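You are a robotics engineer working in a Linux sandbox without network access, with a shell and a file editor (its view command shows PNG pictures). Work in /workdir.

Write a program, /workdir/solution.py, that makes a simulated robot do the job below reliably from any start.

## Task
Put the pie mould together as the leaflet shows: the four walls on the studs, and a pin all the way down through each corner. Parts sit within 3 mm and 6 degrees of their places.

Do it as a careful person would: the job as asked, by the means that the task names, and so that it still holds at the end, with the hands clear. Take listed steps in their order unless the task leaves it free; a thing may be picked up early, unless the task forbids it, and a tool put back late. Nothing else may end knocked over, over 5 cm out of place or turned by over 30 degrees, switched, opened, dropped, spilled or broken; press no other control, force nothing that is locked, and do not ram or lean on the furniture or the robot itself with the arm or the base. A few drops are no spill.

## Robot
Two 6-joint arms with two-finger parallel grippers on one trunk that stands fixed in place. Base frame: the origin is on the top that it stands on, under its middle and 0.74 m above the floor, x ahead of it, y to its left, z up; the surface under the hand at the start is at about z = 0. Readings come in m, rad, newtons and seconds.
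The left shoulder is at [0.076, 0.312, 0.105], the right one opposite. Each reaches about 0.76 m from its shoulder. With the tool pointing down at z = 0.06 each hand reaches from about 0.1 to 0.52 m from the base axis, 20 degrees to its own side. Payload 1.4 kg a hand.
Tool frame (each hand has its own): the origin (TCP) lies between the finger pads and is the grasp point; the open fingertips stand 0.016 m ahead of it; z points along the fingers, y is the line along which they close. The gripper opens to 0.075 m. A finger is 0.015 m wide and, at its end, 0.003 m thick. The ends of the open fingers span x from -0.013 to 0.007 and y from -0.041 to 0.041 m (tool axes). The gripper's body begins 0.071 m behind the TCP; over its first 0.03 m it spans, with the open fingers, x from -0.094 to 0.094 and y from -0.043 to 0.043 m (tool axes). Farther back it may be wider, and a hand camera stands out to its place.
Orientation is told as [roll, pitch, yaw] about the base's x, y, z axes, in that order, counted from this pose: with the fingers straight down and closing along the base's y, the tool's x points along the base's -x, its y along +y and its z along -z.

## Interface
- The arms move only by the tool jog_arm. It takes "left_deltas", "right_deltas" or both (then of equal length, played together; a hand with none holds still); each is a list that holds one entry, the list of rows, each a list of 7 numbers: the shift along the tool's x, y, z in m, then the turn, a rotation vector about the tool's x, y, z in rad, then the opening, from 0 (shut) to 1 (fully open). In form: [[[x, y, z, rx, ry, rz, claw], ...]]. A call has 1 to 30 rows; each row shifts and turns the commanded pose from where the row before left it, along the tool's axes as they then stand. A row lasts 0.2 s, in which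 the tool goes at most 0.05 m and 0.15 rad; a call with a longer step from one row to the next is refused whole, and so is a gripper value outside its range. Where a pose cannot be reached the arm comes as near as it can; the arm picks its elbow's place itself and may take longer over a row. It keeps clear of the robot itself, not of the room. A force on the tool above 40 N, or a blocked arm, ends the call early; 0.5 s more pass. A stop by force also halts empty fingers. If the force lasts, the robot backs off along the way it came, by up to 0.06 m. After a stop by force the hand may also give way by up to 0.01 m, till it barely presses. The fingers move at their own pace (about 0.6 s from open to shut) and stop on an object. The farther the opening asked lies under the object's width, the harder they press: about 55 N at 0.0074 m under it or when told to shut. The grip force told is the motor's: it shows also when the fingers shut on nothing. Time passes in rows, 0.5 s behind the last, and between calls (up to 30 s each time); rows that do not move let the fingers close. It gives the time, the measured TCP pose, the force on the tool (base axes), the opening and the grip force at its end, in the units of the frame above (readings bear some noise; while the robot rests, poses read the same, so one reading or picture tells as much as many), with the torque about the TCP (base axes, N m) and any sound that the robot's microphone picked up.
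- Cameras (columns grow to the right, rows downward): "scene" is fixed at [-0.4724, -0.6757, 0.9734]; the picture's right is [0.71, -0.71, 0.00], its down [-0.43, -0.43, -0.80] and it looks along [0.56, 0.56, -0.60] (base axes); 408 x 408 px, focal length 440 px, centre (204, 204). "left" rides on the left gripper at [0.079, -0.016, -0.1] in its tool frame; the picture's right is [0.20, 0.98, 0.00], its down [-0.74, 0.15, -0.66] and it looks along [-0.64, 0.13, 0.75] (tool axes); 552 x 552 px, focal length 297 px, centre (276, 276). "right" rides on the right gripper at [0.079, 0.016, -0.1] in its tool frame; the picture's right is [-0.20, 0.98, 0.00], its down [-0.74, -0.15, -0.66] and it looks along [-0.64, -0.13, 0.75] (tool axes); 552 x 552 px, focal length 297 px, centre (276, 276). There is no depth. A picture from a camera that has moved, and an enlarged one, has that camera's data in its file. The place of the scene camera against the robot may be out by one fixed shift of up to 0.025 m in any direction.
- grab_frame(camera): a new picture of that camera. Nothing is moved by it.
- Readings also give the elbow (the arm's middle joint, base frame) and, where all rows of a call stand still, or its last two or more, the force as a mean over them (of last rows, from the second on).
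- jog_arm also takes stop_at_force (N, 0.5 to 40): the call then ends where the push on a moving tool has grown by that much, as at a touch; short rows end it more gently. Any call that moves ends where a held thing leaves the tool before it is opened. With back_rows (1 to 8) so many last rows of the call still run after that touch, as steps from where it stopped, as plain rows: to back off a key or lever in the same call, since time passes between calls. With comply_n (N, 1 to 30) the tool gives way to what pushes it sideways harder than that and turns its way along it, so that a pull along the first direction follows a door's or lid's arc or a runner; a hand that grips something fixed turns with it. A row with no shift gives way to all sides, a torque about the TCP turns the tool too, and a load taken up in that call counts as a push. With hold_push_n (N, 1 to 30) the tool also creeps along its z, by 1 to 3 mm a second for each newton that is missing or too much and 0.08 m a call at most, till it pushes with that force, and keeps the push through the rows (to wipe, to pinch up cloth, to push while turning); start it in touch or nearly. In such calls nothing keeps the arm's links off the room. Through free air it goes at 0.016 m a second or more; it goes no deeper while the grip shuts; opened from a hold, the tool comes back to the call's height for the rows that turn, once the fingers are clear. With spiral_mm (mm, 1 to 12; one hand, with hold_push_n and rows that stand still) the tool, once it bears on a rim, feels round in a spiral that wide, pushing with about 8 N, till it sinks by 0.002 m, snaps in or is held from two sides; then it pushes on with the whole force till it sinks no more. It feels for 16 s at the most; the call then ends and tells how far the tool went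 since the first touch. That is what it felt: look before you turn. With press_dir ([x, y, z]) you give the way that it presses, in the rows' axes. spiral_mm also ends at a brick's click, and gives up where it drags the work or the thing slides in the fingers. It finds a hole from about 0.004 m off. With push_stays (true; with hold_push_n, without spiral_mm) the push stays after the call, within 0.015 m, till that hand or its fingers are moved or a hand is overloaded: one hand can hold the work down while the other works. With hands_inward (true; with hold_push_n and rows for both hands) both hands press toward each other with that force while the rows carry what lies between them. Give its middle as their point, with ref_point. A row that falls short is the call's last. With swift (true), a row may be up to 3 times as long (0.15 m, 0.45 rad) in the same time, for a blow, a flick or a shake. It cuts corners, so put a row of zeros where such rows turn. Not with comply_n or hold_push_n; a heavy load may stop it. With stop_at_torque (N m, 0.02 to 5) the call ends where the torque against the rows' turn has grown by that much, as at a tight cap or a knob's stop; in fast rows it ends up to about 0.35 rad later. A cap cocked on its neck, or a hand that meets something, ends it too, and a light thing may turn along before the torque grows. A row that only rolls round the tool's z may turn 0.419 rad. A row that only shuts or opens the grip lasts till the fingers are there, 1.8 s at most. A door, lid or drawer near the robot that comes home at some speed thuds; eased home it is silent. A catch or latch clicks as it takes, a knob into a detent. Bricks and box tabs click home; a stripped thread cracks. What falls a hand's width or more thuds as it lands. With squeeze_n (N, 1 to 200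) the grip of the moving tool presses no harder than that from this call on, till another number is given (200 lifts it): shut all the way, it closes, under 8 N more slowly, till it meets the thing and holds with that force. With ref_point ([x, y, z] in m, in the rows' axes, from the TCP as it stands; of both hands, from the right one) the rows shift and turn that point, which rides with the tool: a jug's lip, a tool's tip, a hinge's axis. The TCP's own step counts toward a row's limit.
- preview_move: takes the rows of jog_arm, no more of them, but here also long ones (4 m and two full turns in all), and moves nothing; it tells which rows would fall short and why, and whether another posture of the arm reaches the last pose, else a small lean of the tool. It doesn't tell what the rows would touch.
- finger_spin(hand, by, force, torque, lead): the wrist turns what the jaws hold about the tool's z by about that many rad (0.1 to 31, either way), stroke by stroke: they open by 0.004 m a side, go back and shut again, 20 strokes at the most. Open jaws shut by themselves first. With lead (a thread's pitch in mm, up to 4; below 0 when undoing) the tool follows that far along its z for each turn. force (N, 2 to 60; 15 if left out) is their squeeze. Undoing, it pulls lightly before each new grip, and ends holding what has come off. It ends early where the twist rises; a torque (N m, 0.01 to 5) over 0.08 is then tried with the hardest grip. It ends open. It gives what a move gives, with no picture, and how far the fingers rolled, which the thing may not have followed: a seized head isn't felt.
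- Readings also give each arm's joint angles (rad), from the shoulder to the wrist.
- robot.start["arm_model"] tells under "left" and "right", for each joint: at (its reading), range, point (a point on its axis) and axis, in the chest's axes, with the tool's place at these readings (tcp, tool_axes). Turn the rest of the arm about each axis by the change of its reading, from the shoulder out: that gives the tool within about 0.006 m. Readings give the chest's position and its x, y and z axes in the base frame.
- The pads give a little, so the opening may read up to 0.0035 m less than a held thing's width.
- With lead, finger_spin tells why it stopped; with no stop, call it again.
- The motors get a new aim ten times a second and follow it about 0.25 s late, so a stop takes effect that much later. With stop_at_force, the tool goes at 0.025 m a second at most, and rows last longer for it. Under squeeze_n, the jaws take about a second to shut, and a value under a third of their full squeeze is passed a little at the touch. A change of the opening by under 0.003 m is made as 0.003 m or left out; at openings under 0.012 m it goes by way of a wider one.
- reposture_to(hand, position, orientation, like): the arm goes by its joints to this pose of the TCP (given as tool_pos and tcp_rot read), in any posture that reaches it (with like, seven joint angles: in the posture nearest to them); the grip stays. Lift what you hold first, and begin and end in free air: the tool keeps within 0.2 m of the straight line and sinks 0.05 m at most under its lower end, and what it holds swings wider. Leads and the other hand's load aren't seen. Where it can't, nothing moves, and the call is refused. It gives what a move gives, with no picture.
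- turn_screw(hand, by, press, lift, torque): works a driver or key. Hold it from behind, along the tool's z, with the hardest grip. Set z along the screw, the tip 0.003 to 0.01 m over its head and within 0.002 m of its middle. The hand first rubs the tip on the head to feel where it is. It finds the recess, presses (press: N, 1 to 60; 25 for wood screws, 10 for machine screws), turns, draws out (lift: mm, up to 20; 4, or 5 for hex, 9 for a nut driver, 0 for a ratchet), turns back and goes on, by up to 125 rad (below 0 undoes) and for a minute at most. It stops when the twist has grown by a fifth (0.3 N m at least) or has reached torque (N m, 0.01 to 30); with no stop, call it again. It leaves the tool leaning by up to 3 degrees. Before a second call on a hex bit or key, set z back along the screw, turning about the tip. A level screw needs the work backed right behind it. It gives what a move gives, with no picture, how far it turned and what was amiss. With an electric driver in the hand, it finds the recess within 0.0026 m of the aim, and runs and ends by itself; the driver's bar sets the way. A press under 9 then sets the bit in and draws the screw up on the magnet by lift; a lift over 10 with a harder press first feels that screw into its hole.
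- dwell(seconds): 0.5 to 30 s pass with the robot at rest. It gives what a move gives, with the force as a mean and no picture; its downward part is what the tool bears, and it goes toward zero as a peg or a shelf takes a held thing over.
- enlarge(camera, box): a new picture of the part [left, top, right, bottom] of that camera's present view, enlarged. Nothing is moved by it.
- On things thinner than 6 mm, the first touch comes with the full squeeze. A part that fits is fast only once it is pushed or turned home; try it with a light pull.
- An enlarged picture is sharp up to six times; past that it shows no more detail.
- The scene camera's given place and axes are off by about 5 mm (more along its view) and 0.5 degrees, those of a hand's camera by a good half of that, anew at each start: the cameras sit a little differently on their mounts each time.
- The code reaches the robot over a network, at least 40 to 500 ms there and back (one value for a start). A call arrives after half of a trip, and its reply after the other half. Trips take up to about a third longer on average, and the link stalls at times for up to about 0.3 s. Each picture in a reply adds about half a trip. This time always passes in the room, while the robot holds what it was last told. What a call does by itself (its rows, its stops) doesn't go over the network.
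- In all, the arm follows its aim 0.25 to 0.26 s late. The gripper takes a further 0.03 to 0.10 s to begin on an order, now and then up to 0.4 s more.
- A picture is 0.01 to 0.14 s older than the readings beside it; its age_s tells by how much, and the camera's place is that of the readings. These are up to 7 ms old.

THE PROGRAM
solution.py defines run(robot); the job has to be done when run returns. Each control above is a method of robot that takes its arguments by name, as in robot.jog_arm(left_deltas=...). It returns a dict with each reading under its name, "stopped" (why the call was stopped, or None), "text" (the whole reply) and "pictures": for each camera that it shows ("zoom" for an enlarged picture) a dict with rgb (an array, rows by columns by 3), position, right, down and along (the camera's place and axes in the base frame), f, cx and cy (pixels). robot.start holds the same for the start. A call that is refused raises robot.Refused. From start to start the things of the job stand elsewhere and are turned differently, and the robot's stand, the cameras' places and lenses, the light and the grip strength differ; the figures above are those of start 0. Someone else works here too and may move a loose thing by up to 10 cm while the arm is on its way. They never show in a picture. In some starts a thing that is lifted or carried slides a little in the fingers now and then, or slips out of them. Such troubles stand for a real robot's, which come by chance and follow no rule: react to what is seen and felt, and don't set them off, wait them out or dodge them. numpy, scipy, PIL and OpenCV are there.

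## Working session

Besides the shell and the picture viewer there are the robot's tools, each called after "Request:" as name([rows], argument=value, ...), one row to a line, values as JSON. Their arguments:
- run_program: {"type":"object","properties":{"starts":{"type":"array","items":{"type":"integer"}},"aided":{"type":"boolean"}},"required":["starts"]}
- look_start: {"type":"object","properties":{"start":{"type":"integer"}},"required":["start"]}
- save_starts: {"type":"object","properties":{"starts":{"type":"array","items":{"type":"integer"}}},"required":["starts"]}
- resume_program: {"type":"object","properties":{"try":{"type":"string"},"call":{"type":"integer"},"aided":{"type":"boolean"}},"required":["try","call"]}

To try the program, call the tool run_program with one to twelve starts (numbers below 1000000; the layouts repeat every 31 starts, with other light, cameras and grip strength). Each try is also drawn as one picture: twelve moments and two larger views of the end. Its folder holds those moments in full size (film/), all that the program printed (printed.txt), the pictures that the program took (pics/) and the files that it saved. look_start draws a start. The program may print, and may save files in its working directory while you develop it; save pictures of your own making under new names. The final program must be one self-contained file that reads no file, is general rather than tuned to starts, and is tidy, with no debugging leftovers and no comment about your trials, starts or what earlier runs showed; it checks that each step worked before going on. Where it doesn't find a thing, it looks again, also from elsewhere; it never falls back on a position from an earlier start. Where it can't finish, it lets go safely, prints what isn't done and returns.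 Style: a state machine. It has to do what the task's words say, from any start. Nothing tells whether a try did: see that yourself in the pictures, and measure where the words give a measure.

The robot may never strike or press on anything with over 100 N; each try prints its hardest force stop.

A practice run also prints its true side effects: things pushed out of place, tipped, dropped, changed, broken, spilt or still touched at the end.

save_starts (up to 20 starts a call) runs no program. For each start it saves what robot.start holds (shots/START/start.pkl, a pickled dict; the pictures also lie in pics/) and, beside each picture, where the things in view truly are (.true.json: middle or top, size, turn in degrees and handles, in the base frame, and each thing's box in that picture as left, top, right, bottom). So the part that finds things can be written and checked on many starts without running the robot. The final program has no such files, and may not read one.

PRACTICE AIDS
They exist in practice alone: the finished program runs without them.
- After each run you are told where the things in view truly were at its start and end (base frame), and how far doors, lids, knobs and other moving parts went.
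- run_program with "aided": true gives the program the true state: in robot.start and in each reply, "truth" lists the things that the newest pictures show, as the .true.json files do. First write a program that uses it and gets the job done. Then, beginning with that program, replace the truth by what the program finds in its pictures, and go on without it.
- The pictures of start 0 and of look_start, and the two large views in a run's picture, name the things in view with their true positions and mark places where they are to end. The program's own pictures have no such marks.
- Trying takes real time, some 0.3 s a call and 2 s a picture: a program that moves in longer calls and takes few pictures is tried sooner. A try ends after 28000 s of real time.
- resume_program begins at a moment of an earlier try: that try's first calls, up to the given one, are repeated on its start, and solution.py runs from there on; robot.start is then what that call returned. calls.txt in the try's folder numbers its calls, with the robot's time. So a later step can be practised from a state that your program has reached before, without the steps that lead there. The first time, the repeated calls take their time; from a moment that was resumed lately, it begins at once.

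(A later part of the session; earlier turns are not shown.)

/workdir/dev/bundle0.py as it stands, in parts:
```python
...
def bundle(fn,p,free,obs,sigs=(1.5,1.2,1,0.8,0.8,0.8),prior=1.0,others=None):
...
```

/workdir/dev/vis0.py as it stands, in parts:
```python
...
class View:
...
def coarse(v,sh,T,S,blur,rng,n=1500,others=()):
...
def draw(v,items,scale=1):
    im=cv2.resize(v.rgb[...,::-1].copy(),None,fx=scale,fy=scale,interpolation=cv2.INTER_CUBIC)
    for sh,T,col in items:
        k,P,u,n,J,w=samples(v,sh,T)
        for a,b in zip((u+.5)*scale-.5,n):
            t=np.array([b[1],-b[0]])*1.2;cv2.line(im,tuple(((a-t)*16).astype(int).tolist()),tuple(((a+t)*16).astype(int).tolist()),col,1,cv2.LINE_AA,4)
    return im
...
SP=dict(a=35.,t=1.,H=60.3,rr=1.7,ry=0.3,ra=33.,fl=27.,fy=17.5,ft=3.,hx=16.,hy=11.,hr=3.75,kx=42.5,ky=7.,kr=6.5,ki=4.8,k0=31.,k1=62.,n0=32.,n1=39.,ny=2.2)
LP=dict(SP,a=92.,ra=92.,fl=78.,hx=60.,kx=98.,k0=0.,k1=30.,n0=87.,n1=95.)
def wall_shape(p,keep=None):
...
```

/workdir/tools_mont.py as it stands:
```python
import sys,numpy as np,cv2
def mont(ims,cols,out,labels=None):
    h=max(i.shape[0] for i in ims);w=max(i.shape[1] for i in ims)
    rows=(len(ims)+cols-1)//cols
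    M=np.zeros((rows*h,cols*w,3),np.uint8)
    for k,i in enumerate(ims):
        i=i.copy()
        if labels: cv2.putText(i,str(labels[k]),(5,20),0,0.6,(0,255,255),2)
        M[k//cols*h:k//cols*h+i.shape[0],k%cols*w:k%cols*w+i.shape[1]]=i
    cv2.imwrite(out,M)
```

View /workdir/tmp/a.png

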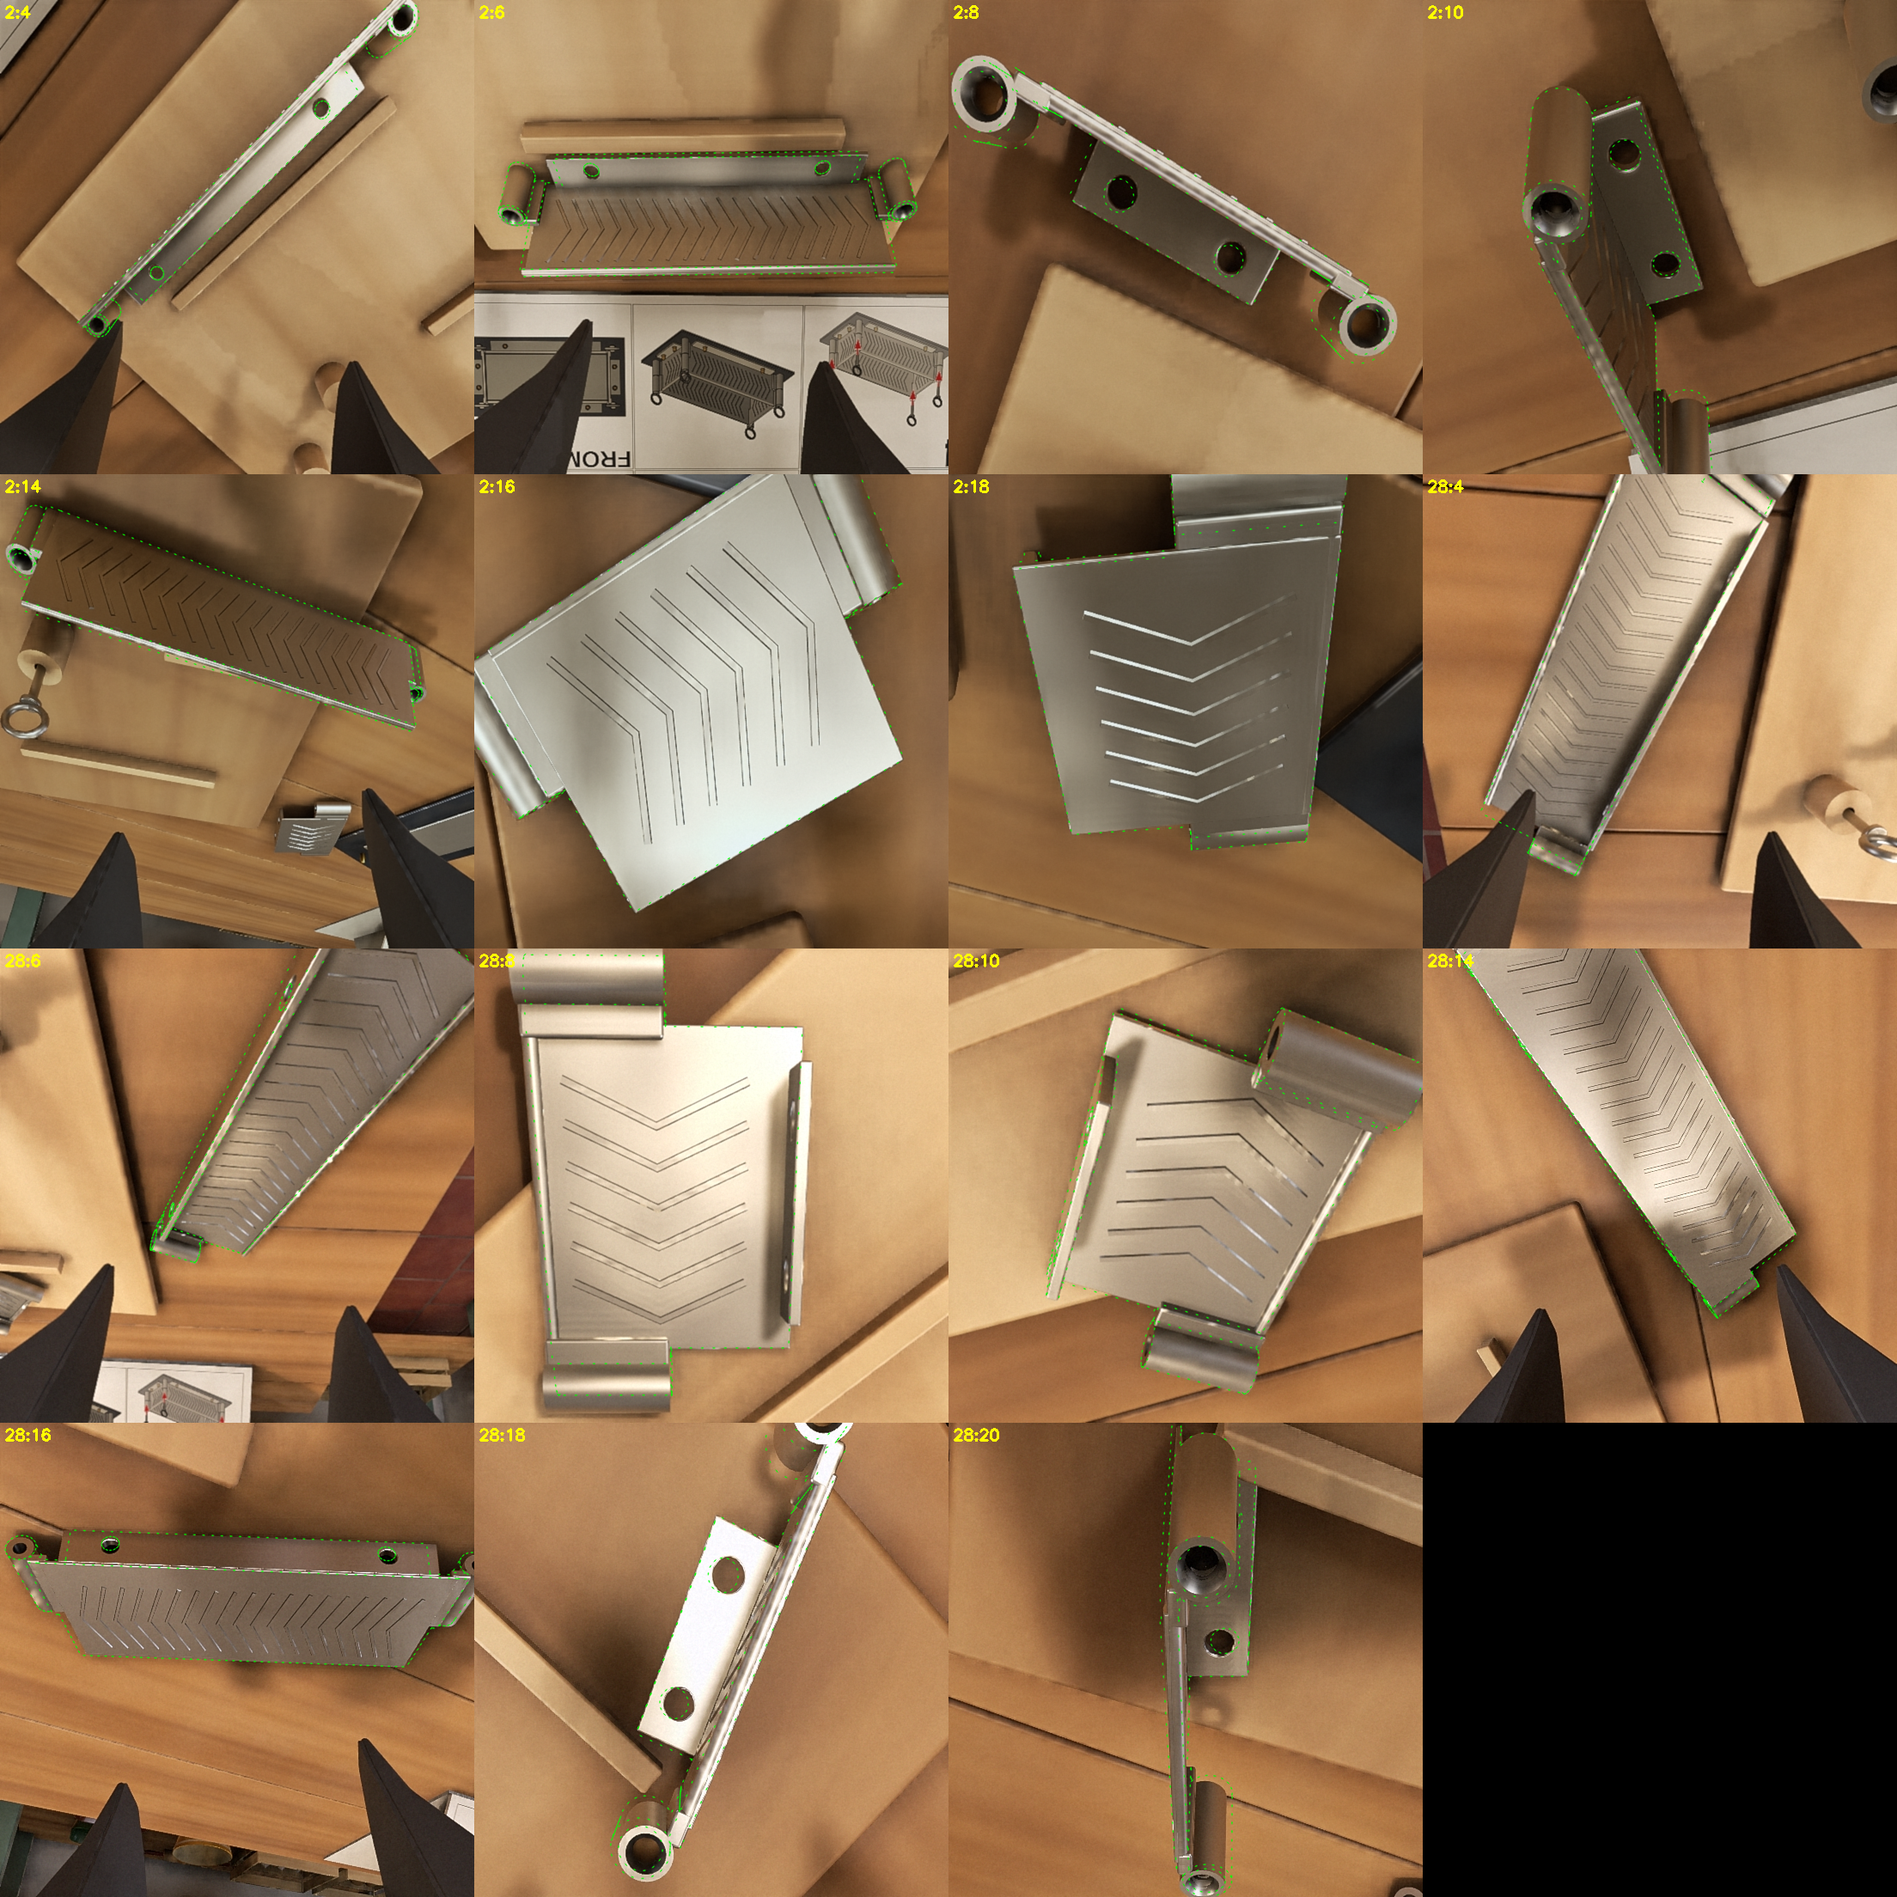

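```bash
cd /workdir; cat > dev/wall2.py <<'E'
import sys;sys.path.insert(0,'dev');sys.path.insert(0,'.')
from bundle0 import *
from tools_mont import mont
W=pickle.load(open('tmp/wall1.pkl','rb'));Ls={s:pickle.load(open(f'runs/005_start{s}/log.pkl','rb')) for s in(2,28)}
import vis0
ims=[];rng=np.random.default_rng(1)
for name,p in(('short mould wall',dict(SP,kr=6.,ky=6.5,kx=43,ki=4.4,hr=3.5,hy=10.5)),('long mould wall',dict(LP,kr=6.,ky=6.5,ki=4.4,kx=98.5,hr=3.5,hy=10.5))):
    obs=[[View(Ls[s][i+1]['pic']),T] for s,i,n,T in W if n==name]
    if name[0]=='l': obs+=[[View(Ls[s][i]['pic']),T] for s,i,n,T in W if n==name]
    free=[k for k in p if k not in('kx','t')]
    for rep in range(3):
        sh=wall_shape(p)
        for o in obs:
            o[1],sc=coarse(o[0],sh,o[1],np.diag([.002**2]*3+[.05**2,.02**2,.02**2]),2,rng,4000)
        p=bundle(wall_shape,p,free,obs,sigs=(2,1.5,1.2,1,1,.8,.8)[rep:],prior=.5)
    sh=wall_shape(p)
    ims+=[draw(o[0],[(sh,o[1],(0,255,0))]) for o in obs[:8 if name[0]=='s' else 4]]
mont(ims,4,'tmp/a.png')
E
python3 dev/wall2.py | awk '/^sd/{print prev; print} {prev=$0}'
```

```text
q 0.667 rms 0.679 {'a': 34.82, 'H': 61.07, 'rr': 1.63, 'ry': 0.81, 'ra': 33.0, 'fl': 26.35, 'fy': 17.49, 'ft': 2.77, 'hx': 16.02, 'hy': 9.73, 'hr': 3.91, 'ky': 6.3, 'kr': 6.06, 'ki': 4.41, 'k0': 31.3, 'k1': 62.57, 'n0': 31.57, 'n1': 39.25, 'ny': 3.58}
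sd {'a': 0.06, 'H': 0.11, 'rr': 0.03, 'ry': 0.08, 'ra': 0.5, 'fl': 0.07, 'fy': 0.09, 'ft': 0.09, 'hx': 0.06, 'hy': 0.1, 'hr': 0.04, 'ky': 0.07, 'kr': 0.02, 'ki': 0.04, 'k0': 0.07, 'k1': 0.13, 'n0': 0.1, 'n1': 0.07, 'ny': 0.08}
q 0.677 rms 0.667 {'a': 34.81, 'H': 61.02, 'rr': 1.65, 'ry': 0.84, 'ra': 33.0, 'fl': 26.34, 'fy': 17.5, 'ft': 2.76, 'hx': 16.01, 'hy': 9.74, 'hr': 3.92, 'ky': 6.32, 'kr': 6.06, 'ki': 4.41, 'k0': 31.22, 'k1': 62.52, 'n0': 31.57, 'n1': 39.24, 'ny': 3.69}
sd {'a': 0.06, 'H': 0.11, 'rr': 0.03, 'ry': 0.08, 'ra': 0.5, 'fl': 0.07, 'fy': 0.09, 'ft': 0.09, 'hx': 0.06, 'hy': 0.1, 'hr': 0.04, 'ky': 0.07, 'kr': 0.02, 'ki': 0.04, 'k0': 0.07, 'k1': 0.12, 'n0': 0.1, 'n1': 0.07, 'ny': 0.09}
q 0.686 rms 0.700 {'a': 34.72, 'H': 61.05, 'rr': 1.65, 'ry': 0.87, 'ra': 33.0, 'fl': 26.34, 'fy': 17.64, 'ft': 2.77, 'hx': 16.01, 'hy': 9.79, 'hr': 3.91, 'ky': 6.35, 'kr': 6.06, 'ki': 4.41, 'k0': 31.24, 'k1': 62.54, 'n0': 31.55, 'n1': 39.39, 'ny': 3.75}
sd {'a': 0.06, 'H': 0.11, 'rr': 0.03, 'ry': 0.08, 'ra': 0.5, 'fl': 0.07, 'fy': 0.09, 'ft': 0.09, 'hx': 0.06, 'hy': 0.1, 'hr': 0.04, 'ky': 0.07, 'kr': 0.03, 'ki': 0.04, 'k0': 0.07, 'k1': 0.13, 'n0': 0.1, 'n1': 0.08, 'ny': 0.08}
q 0.650 rms 0.456 {'a': 89.42, 'H': 60.32, 'rr': 1.03, 'ry': -0.03, 'ra': 92.0, 'fl': 78.18, 'fy': 17.35, 'ft': 3.17, 'hx': 59.92, 'hy': 9.23, 'hr': 3.79, 'ky': 6.03, 'kr': 6.02, 'ki': 4.13, 'k0': -0.08, 'k1': 29.34, 'n0': 86.78, 'n1': 94.25, 'ny': 2.86}
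sd {'a': 0.08, 'H': 0.1, 'rr': 0.03, 'ry': 0.11, 'ra': 0.5, 'fl': 0.18, 'fy': 0.08, 'ft': 0.07, 'hx': 0.08, 'hy': 0.1, 'hr': 0.05, 'ky': 0.07, 'kr': 0.03, 'ki': 0.05, 'k0': 0.06, 'k1': 0.09, 'n0': 0.15, 'n1': 0.09, 'ny': 0.11}
q 0.600 rms 0.476 {'a': 89.28, 'H': 60.65, 'rr': 0.84, 'ry': 0.2, 'ra': 92.0, 'fl': 78.57, 'fy': 17.6, 'ft': 3.18, 'hx': 59.93, 'hy': 9.46, 'hr': 3.82, 'ky': 6.01, 'kr': 6.0, 'ki': 4.15, 'k0': -0.2, 'k1': 29.33, 'n0': 86.68, 'n1': 94.26, 'ny': 3.09}
sd {'a': 0.08, 'H': 0.09, 'rr': 0.03, 'ry': 0.05, 'ra': 0.5, 'fl': 0.19, 'fy': 0.07, 'ft': 0.07, 'hx': 0.08, 'hy': 0.09, 'hr': 0.05, 'ky': 0.05, 'kr': 0.04, 'ki': 0.05, 'k0': 0.06, 'k1': 0.08, 'n0': 0.12, 'n1': 0.09, 'ny': 0.1}
q 0.611 rms 0.473 {'a': 89.22, 'H': 60.69, 'rr': 0.92, 'ry': 0.31, 'ra': 92.0, 'fl': 78.95, 'fy': 17.59, 'ft': 3.18, 'hx': 59.94, 'hy': 9.46, 'hr': 3.82, 'ky': 6.03, 'kr': 6.0, 'ki': 4.15, 'k0': -0.22, 'k1': 29.39, 'n0': 86.68, 'n1': 94.24, 'ny': 3.11}
sd {'a': 0.08, 'H': 0.11, 'rr': 0.03, 'ry': 0.05, 'ra': 0.5, 'fl': 0.19, 'fy': 0.07, 'ft': 0.07, 'hx': 0.08, 'hy': 0.09, 'hr': 0.05, 'ky': 0.05, 'kr': 0.04, 'ki': 0.05, 'k0': 0.06, 'k1': 0.09, 'n0': 0.12, 'n1': 0.09, 'ny': 0.1}
```

View /workdir/tmp/a.png

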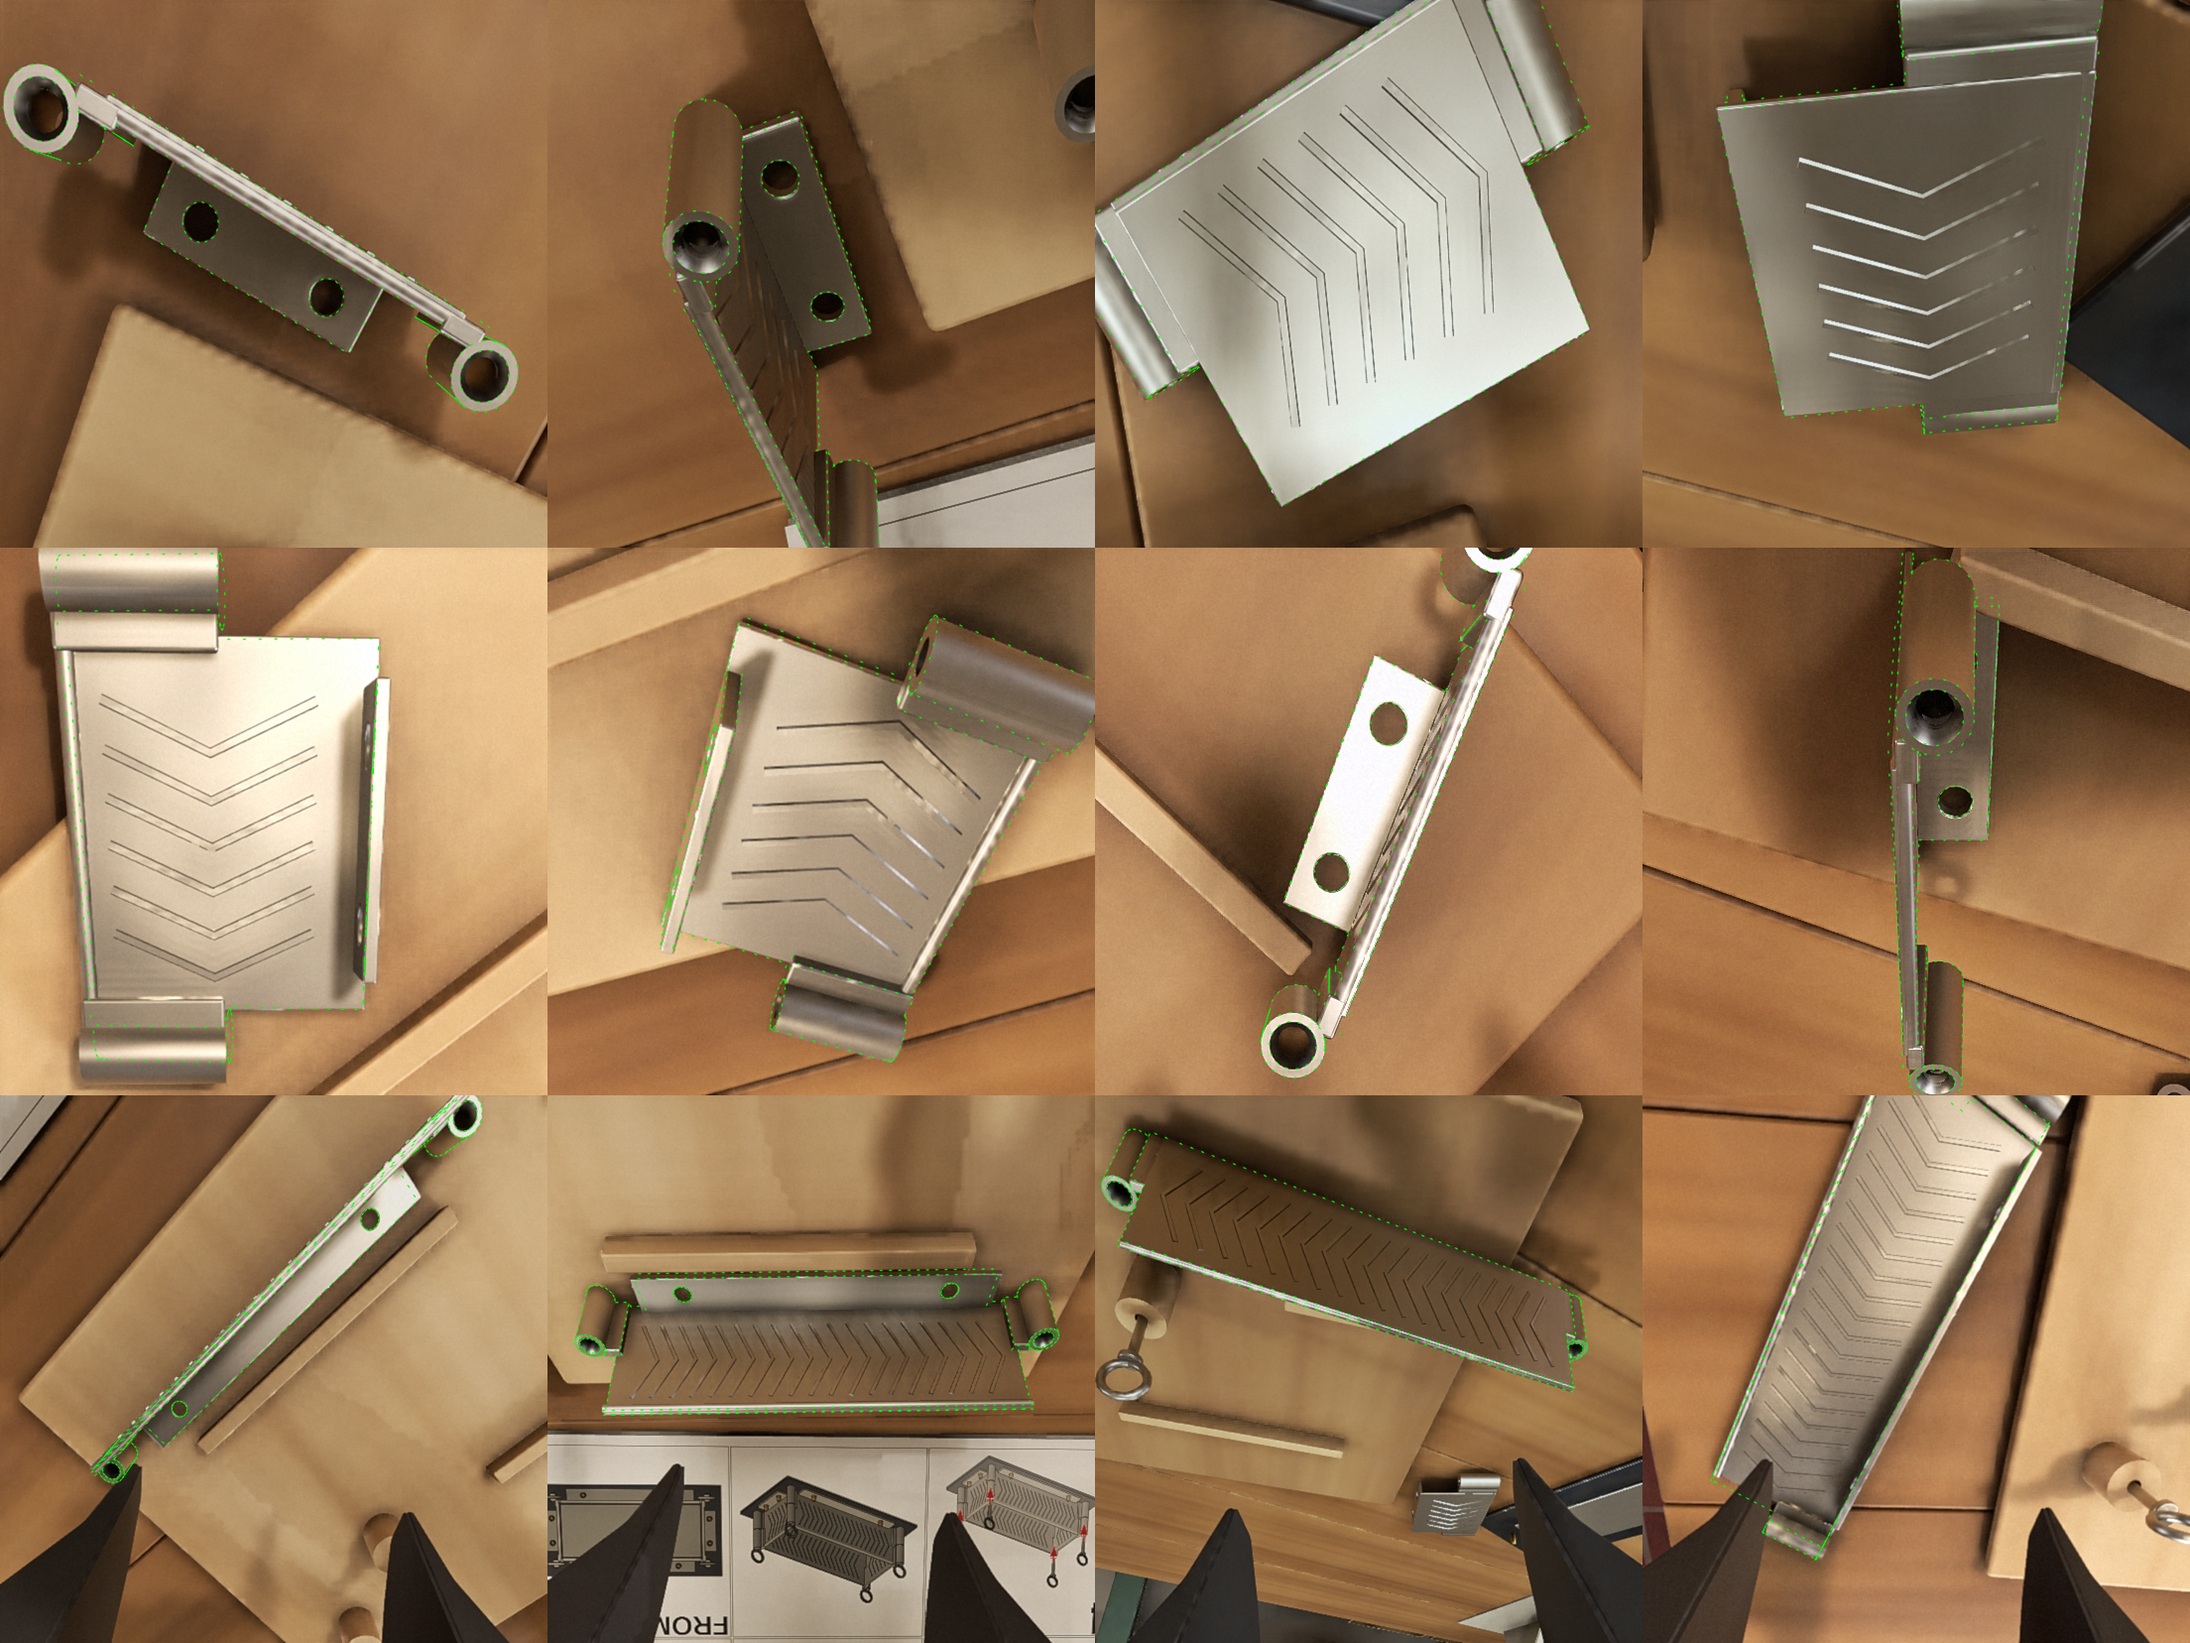

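```bash
cd /workdir; ls; ls dev; cat dev/kin0.py; cat dev/probe_lib.py
```

```text
dev
pics
runs
shots
solution.py
start0
tmp
tools_mont.py
bundle0.py
cal1.py
cal2.py
cal3.py
cal4.py
floor0.py
kin0.py
p2.py
p3.py
plib.py
probe_lib.py
vis0.py
wall1.py
wall2.py
import numpy as np, time, pickle
from scipy.spatial.transform import Rotation as Ro
R0=np.diag([-1.,1,-1])
def rot(rpy): return Ro.from_euler('xyz',rpy).as_matrix()@R0
def rpy(R): return Ro.from_matrix(R@R0).as_euler('xyz')
def Rx(a): c,s=np.cos(a),np.sin(a); return np.array([[1,0,0],[0,c,-s],[0,s,c]])
def Ry(a): c,s=np.cos(a),np.sin(a); return np.array([[c,0,s],[0,1,0],[-s,0,c]])
def Rz(a): c,s=np.cos(a),np.sin(a); return np.array([[c,-s,0],[s,c,0],[0,0,1]])
def TT(R=np.eye(3),p=(0,0,0)):
    T=np.eye(4);T[:3,:3]=R;T[:3,3]=p;return T
def inv(T): return TT(T[:3,:3].T,-T[:3,:3].T@T[:3,3])
SIDE={'left':1,'right':-1}
L1=0.264;L2=np.hypot(0.245,0.06);A2=np.arctan2(0.06,0.245);L3=0.0741;TOOL=np.array([0.044,0,0.1662])
LO=np.array([-2.58,-1.535,0.035,-1.535,-1.535,-2.059]);HI=np.array([2.58,2.059,3.054,1.535,1.535,2.059])
def joints(r,h):
    a=np.array(r[h+'_joint angles'])[[0,1,3,4,5,6]].astype(float); a[4]-=np.pi/2
    if h=='left': a[[0,4,5]]*=-1
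    return a
def fk(h,q):
    R=Rz(q[0]);p=np.array([0.06,0.3*SIDE[h],0.1052])+R@[0.02,0,0]
    p=p+R@Ry(q[1])@[0,0,L1]+R@Ry(q[1]+q[2]-A2)@[0,0,L2]
    R=R@Ry(q[1]+q[2]+q[3]);p=p+R@[0,0,L3]
    R=R@Rx(q[4])@Rz(q[5])
    return TT(R,p+R@TOOL)
def ik(h,T):
    R=T[:3,:3];w=T[:3,3]-R@TOOL-[0.06,0.3*SIDE[h],0.1052]
    q1=np.arctan2(w[1],w[0]);M=Rz(-q1)@R
    q5=-np.arcsin(np.clip(M[1,2],-1,1));s=np.arctan2(M[0,2],M[2,2])%(2*np.pi);q6=np.arctan2(M[1,0],M[1,1])
    x=np.hypot(w[0],w[1])-0.02-L3*np.sin(s);z=w[2]-L3*np.cos(s)
    c=(x*x+z*z-L1*L1-L2*L2)/(2*L1*L2)
    if abs(c)>1: return None
    e=np.arccos(c);q2=np.arctan2(x,z)-np.arctan2(L2*np.sin(e),L1+L2*np.cos(e));q3=e+A2
    return np.array([q1,q2,q3,s-q2-q3,q5,q6])
def margin(h,T):
    q=ik(h,T)
    return -1 if q is None else min((q-LO).min(),(HI-q).min())
def read(r,h): return TT(rot(r[h+'_tcp_rot']),r[h+'_tool_pos'])
np.set_printoptions(precision=4,suppress=True,linewidth=200)
CAM={'left':TT(np.array([[0.2025,0.9793,0],[-0.7385,0.1527,-0.6565],[-0.6428,0.133,0.7545]]).T,[0.079,-0.0165,-0.1]),
     'right':TT(np.array([[-0.2025,0.9793,0],[-0.7385,-0.1527,-0.6565],[-0.6428,-0.133,0.7545]]).T,[0.079,0.0165,-0.1])}
class Rig:
    def __init__(s,robot):
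        s.r=robot;s.last=robot.start;s.cmd={h:read(s.last,h) for h in SIDE};s.grip={h:1. for h in SIDE};s.log=[];s.truth=robot.start.get('truth')
    def jog(s,h,Ts,**kw):
        rows=[];c=s.cmd[h]
        for T in Ts:
            D=inv(c)@T;rows.append([*map(float,D[:3,3]),*map(float,Ro.from_matrix(D[:3,:3]).as_rotvec()),s.grip[h]]);c=T
        for i in range(0,len(rows),30):
            r=s.r.jog_arm(**{h+'_deltas':[rows[i:i+30]]},**kw);s.last=r
            odd=[k for k in r if 'reach' in k]
            if r['stopped'] or odd: print('STOP',r['stopped'],[(k,r[k]) for k in odd])
        s.cmd[h]=c
        return r
    def goto(s,h,T,**kw):
        a=ik(h,s.cmd[h]);b=ik(h,T);n=1
        assert margin(h,T)>0,(h,b)
        while True:
            Ts=[fk(h,a+(b-a)*k/n) for k in range(n+1)]
            if all(np.linalg.norm((inv(x)@y)[:3,3])<0.045 and Ro.from_matrix((inv(x)@y)[:3,:3]).magnitude()<0.14 for x,y in zip(Ts,Ts[1:])):break
            n+=1
        return s.jog(h,Ts[1:],**kw)
    def line(s,h,T,step=0.04,**kw):
        A=s.cmd[h];w=Ro.from_matrix(A[:3,:3].T@T[:3,:3]).as_rotvec();d=T[:3,3]-A[:3,3]
        n=int(max(np.linalg.norm(d)/step,np.linalg.norm(w)/0.12))+1
        return s.jog(h,[TT(A[:3,:3]@Ro.from_rotvec(w*k/n).as_matrix(),A[:3,3]+d*k/n) for k in range(1,n+1)],**kw)
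    def err(s,h):
        M=read(s.last,h);return (M[:3,3]-s.cmd[h][:3,3])*1000,np.degrees(Ro.from_matrix(M[:3,:3]@s.cmd[h][:3,:3].T).as_rotvec())
    def shot(s,h,box=None,tag=''):
        r=s.r.grab_frame(camera=h) if box is None else s.r.enlarge(camera=h,box=[int(v) for v in box])
        p=list(r['pictures'].values())[0]
        s.log.append(dict(h=h,tag=tag,pic=p,truth=r.get('truth'),state={k:v for k,v in s.last.items() if k not in('pictures','truth','text')},cmd=s.cmd.get(h)))
        return p
    def save(s): pickle.dump(s.log,open('log.pkl','wb'))
def proj(p,X):
    d=np.asarray(X)-p['position'];return np.array([d@p['right'],d@p['down']])/(d@p['along'])*p['f']+[p['cx'],p['cy']]
def view_pose(h,target,direction,dist,near=None,zmin=0.10,px=(276,130)):
    """tool pose whose camera sees target at pixel px along direction"""
    v=np.array([px[0]-276,px[1]-276,297.3]);v/=np.linalg.norm(v);vt=CAM[h][:3,:3]@v
    d=np.array(direction,float);d/=np.linalg.norm(d)
    Ra=Ro.align_vectors([d],[vt])[0].as_matrix();best=None
    for a in np.radians(np.arange(0,360,5)):
        R=Ro.from_rotvec(d*a).as_matrix()@Ra
        T=TT(R,np.array(target)-d*dist-R@CAM[h][:3,3]);m=margin(h,T)
        if m>0.05 and T[2,3]>zmin and R[2,2]<-0.5:
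            c=-min(m,0.3)+R[2,2]*0.5
            if best is None or c<best[0]:best=(c,T)
```

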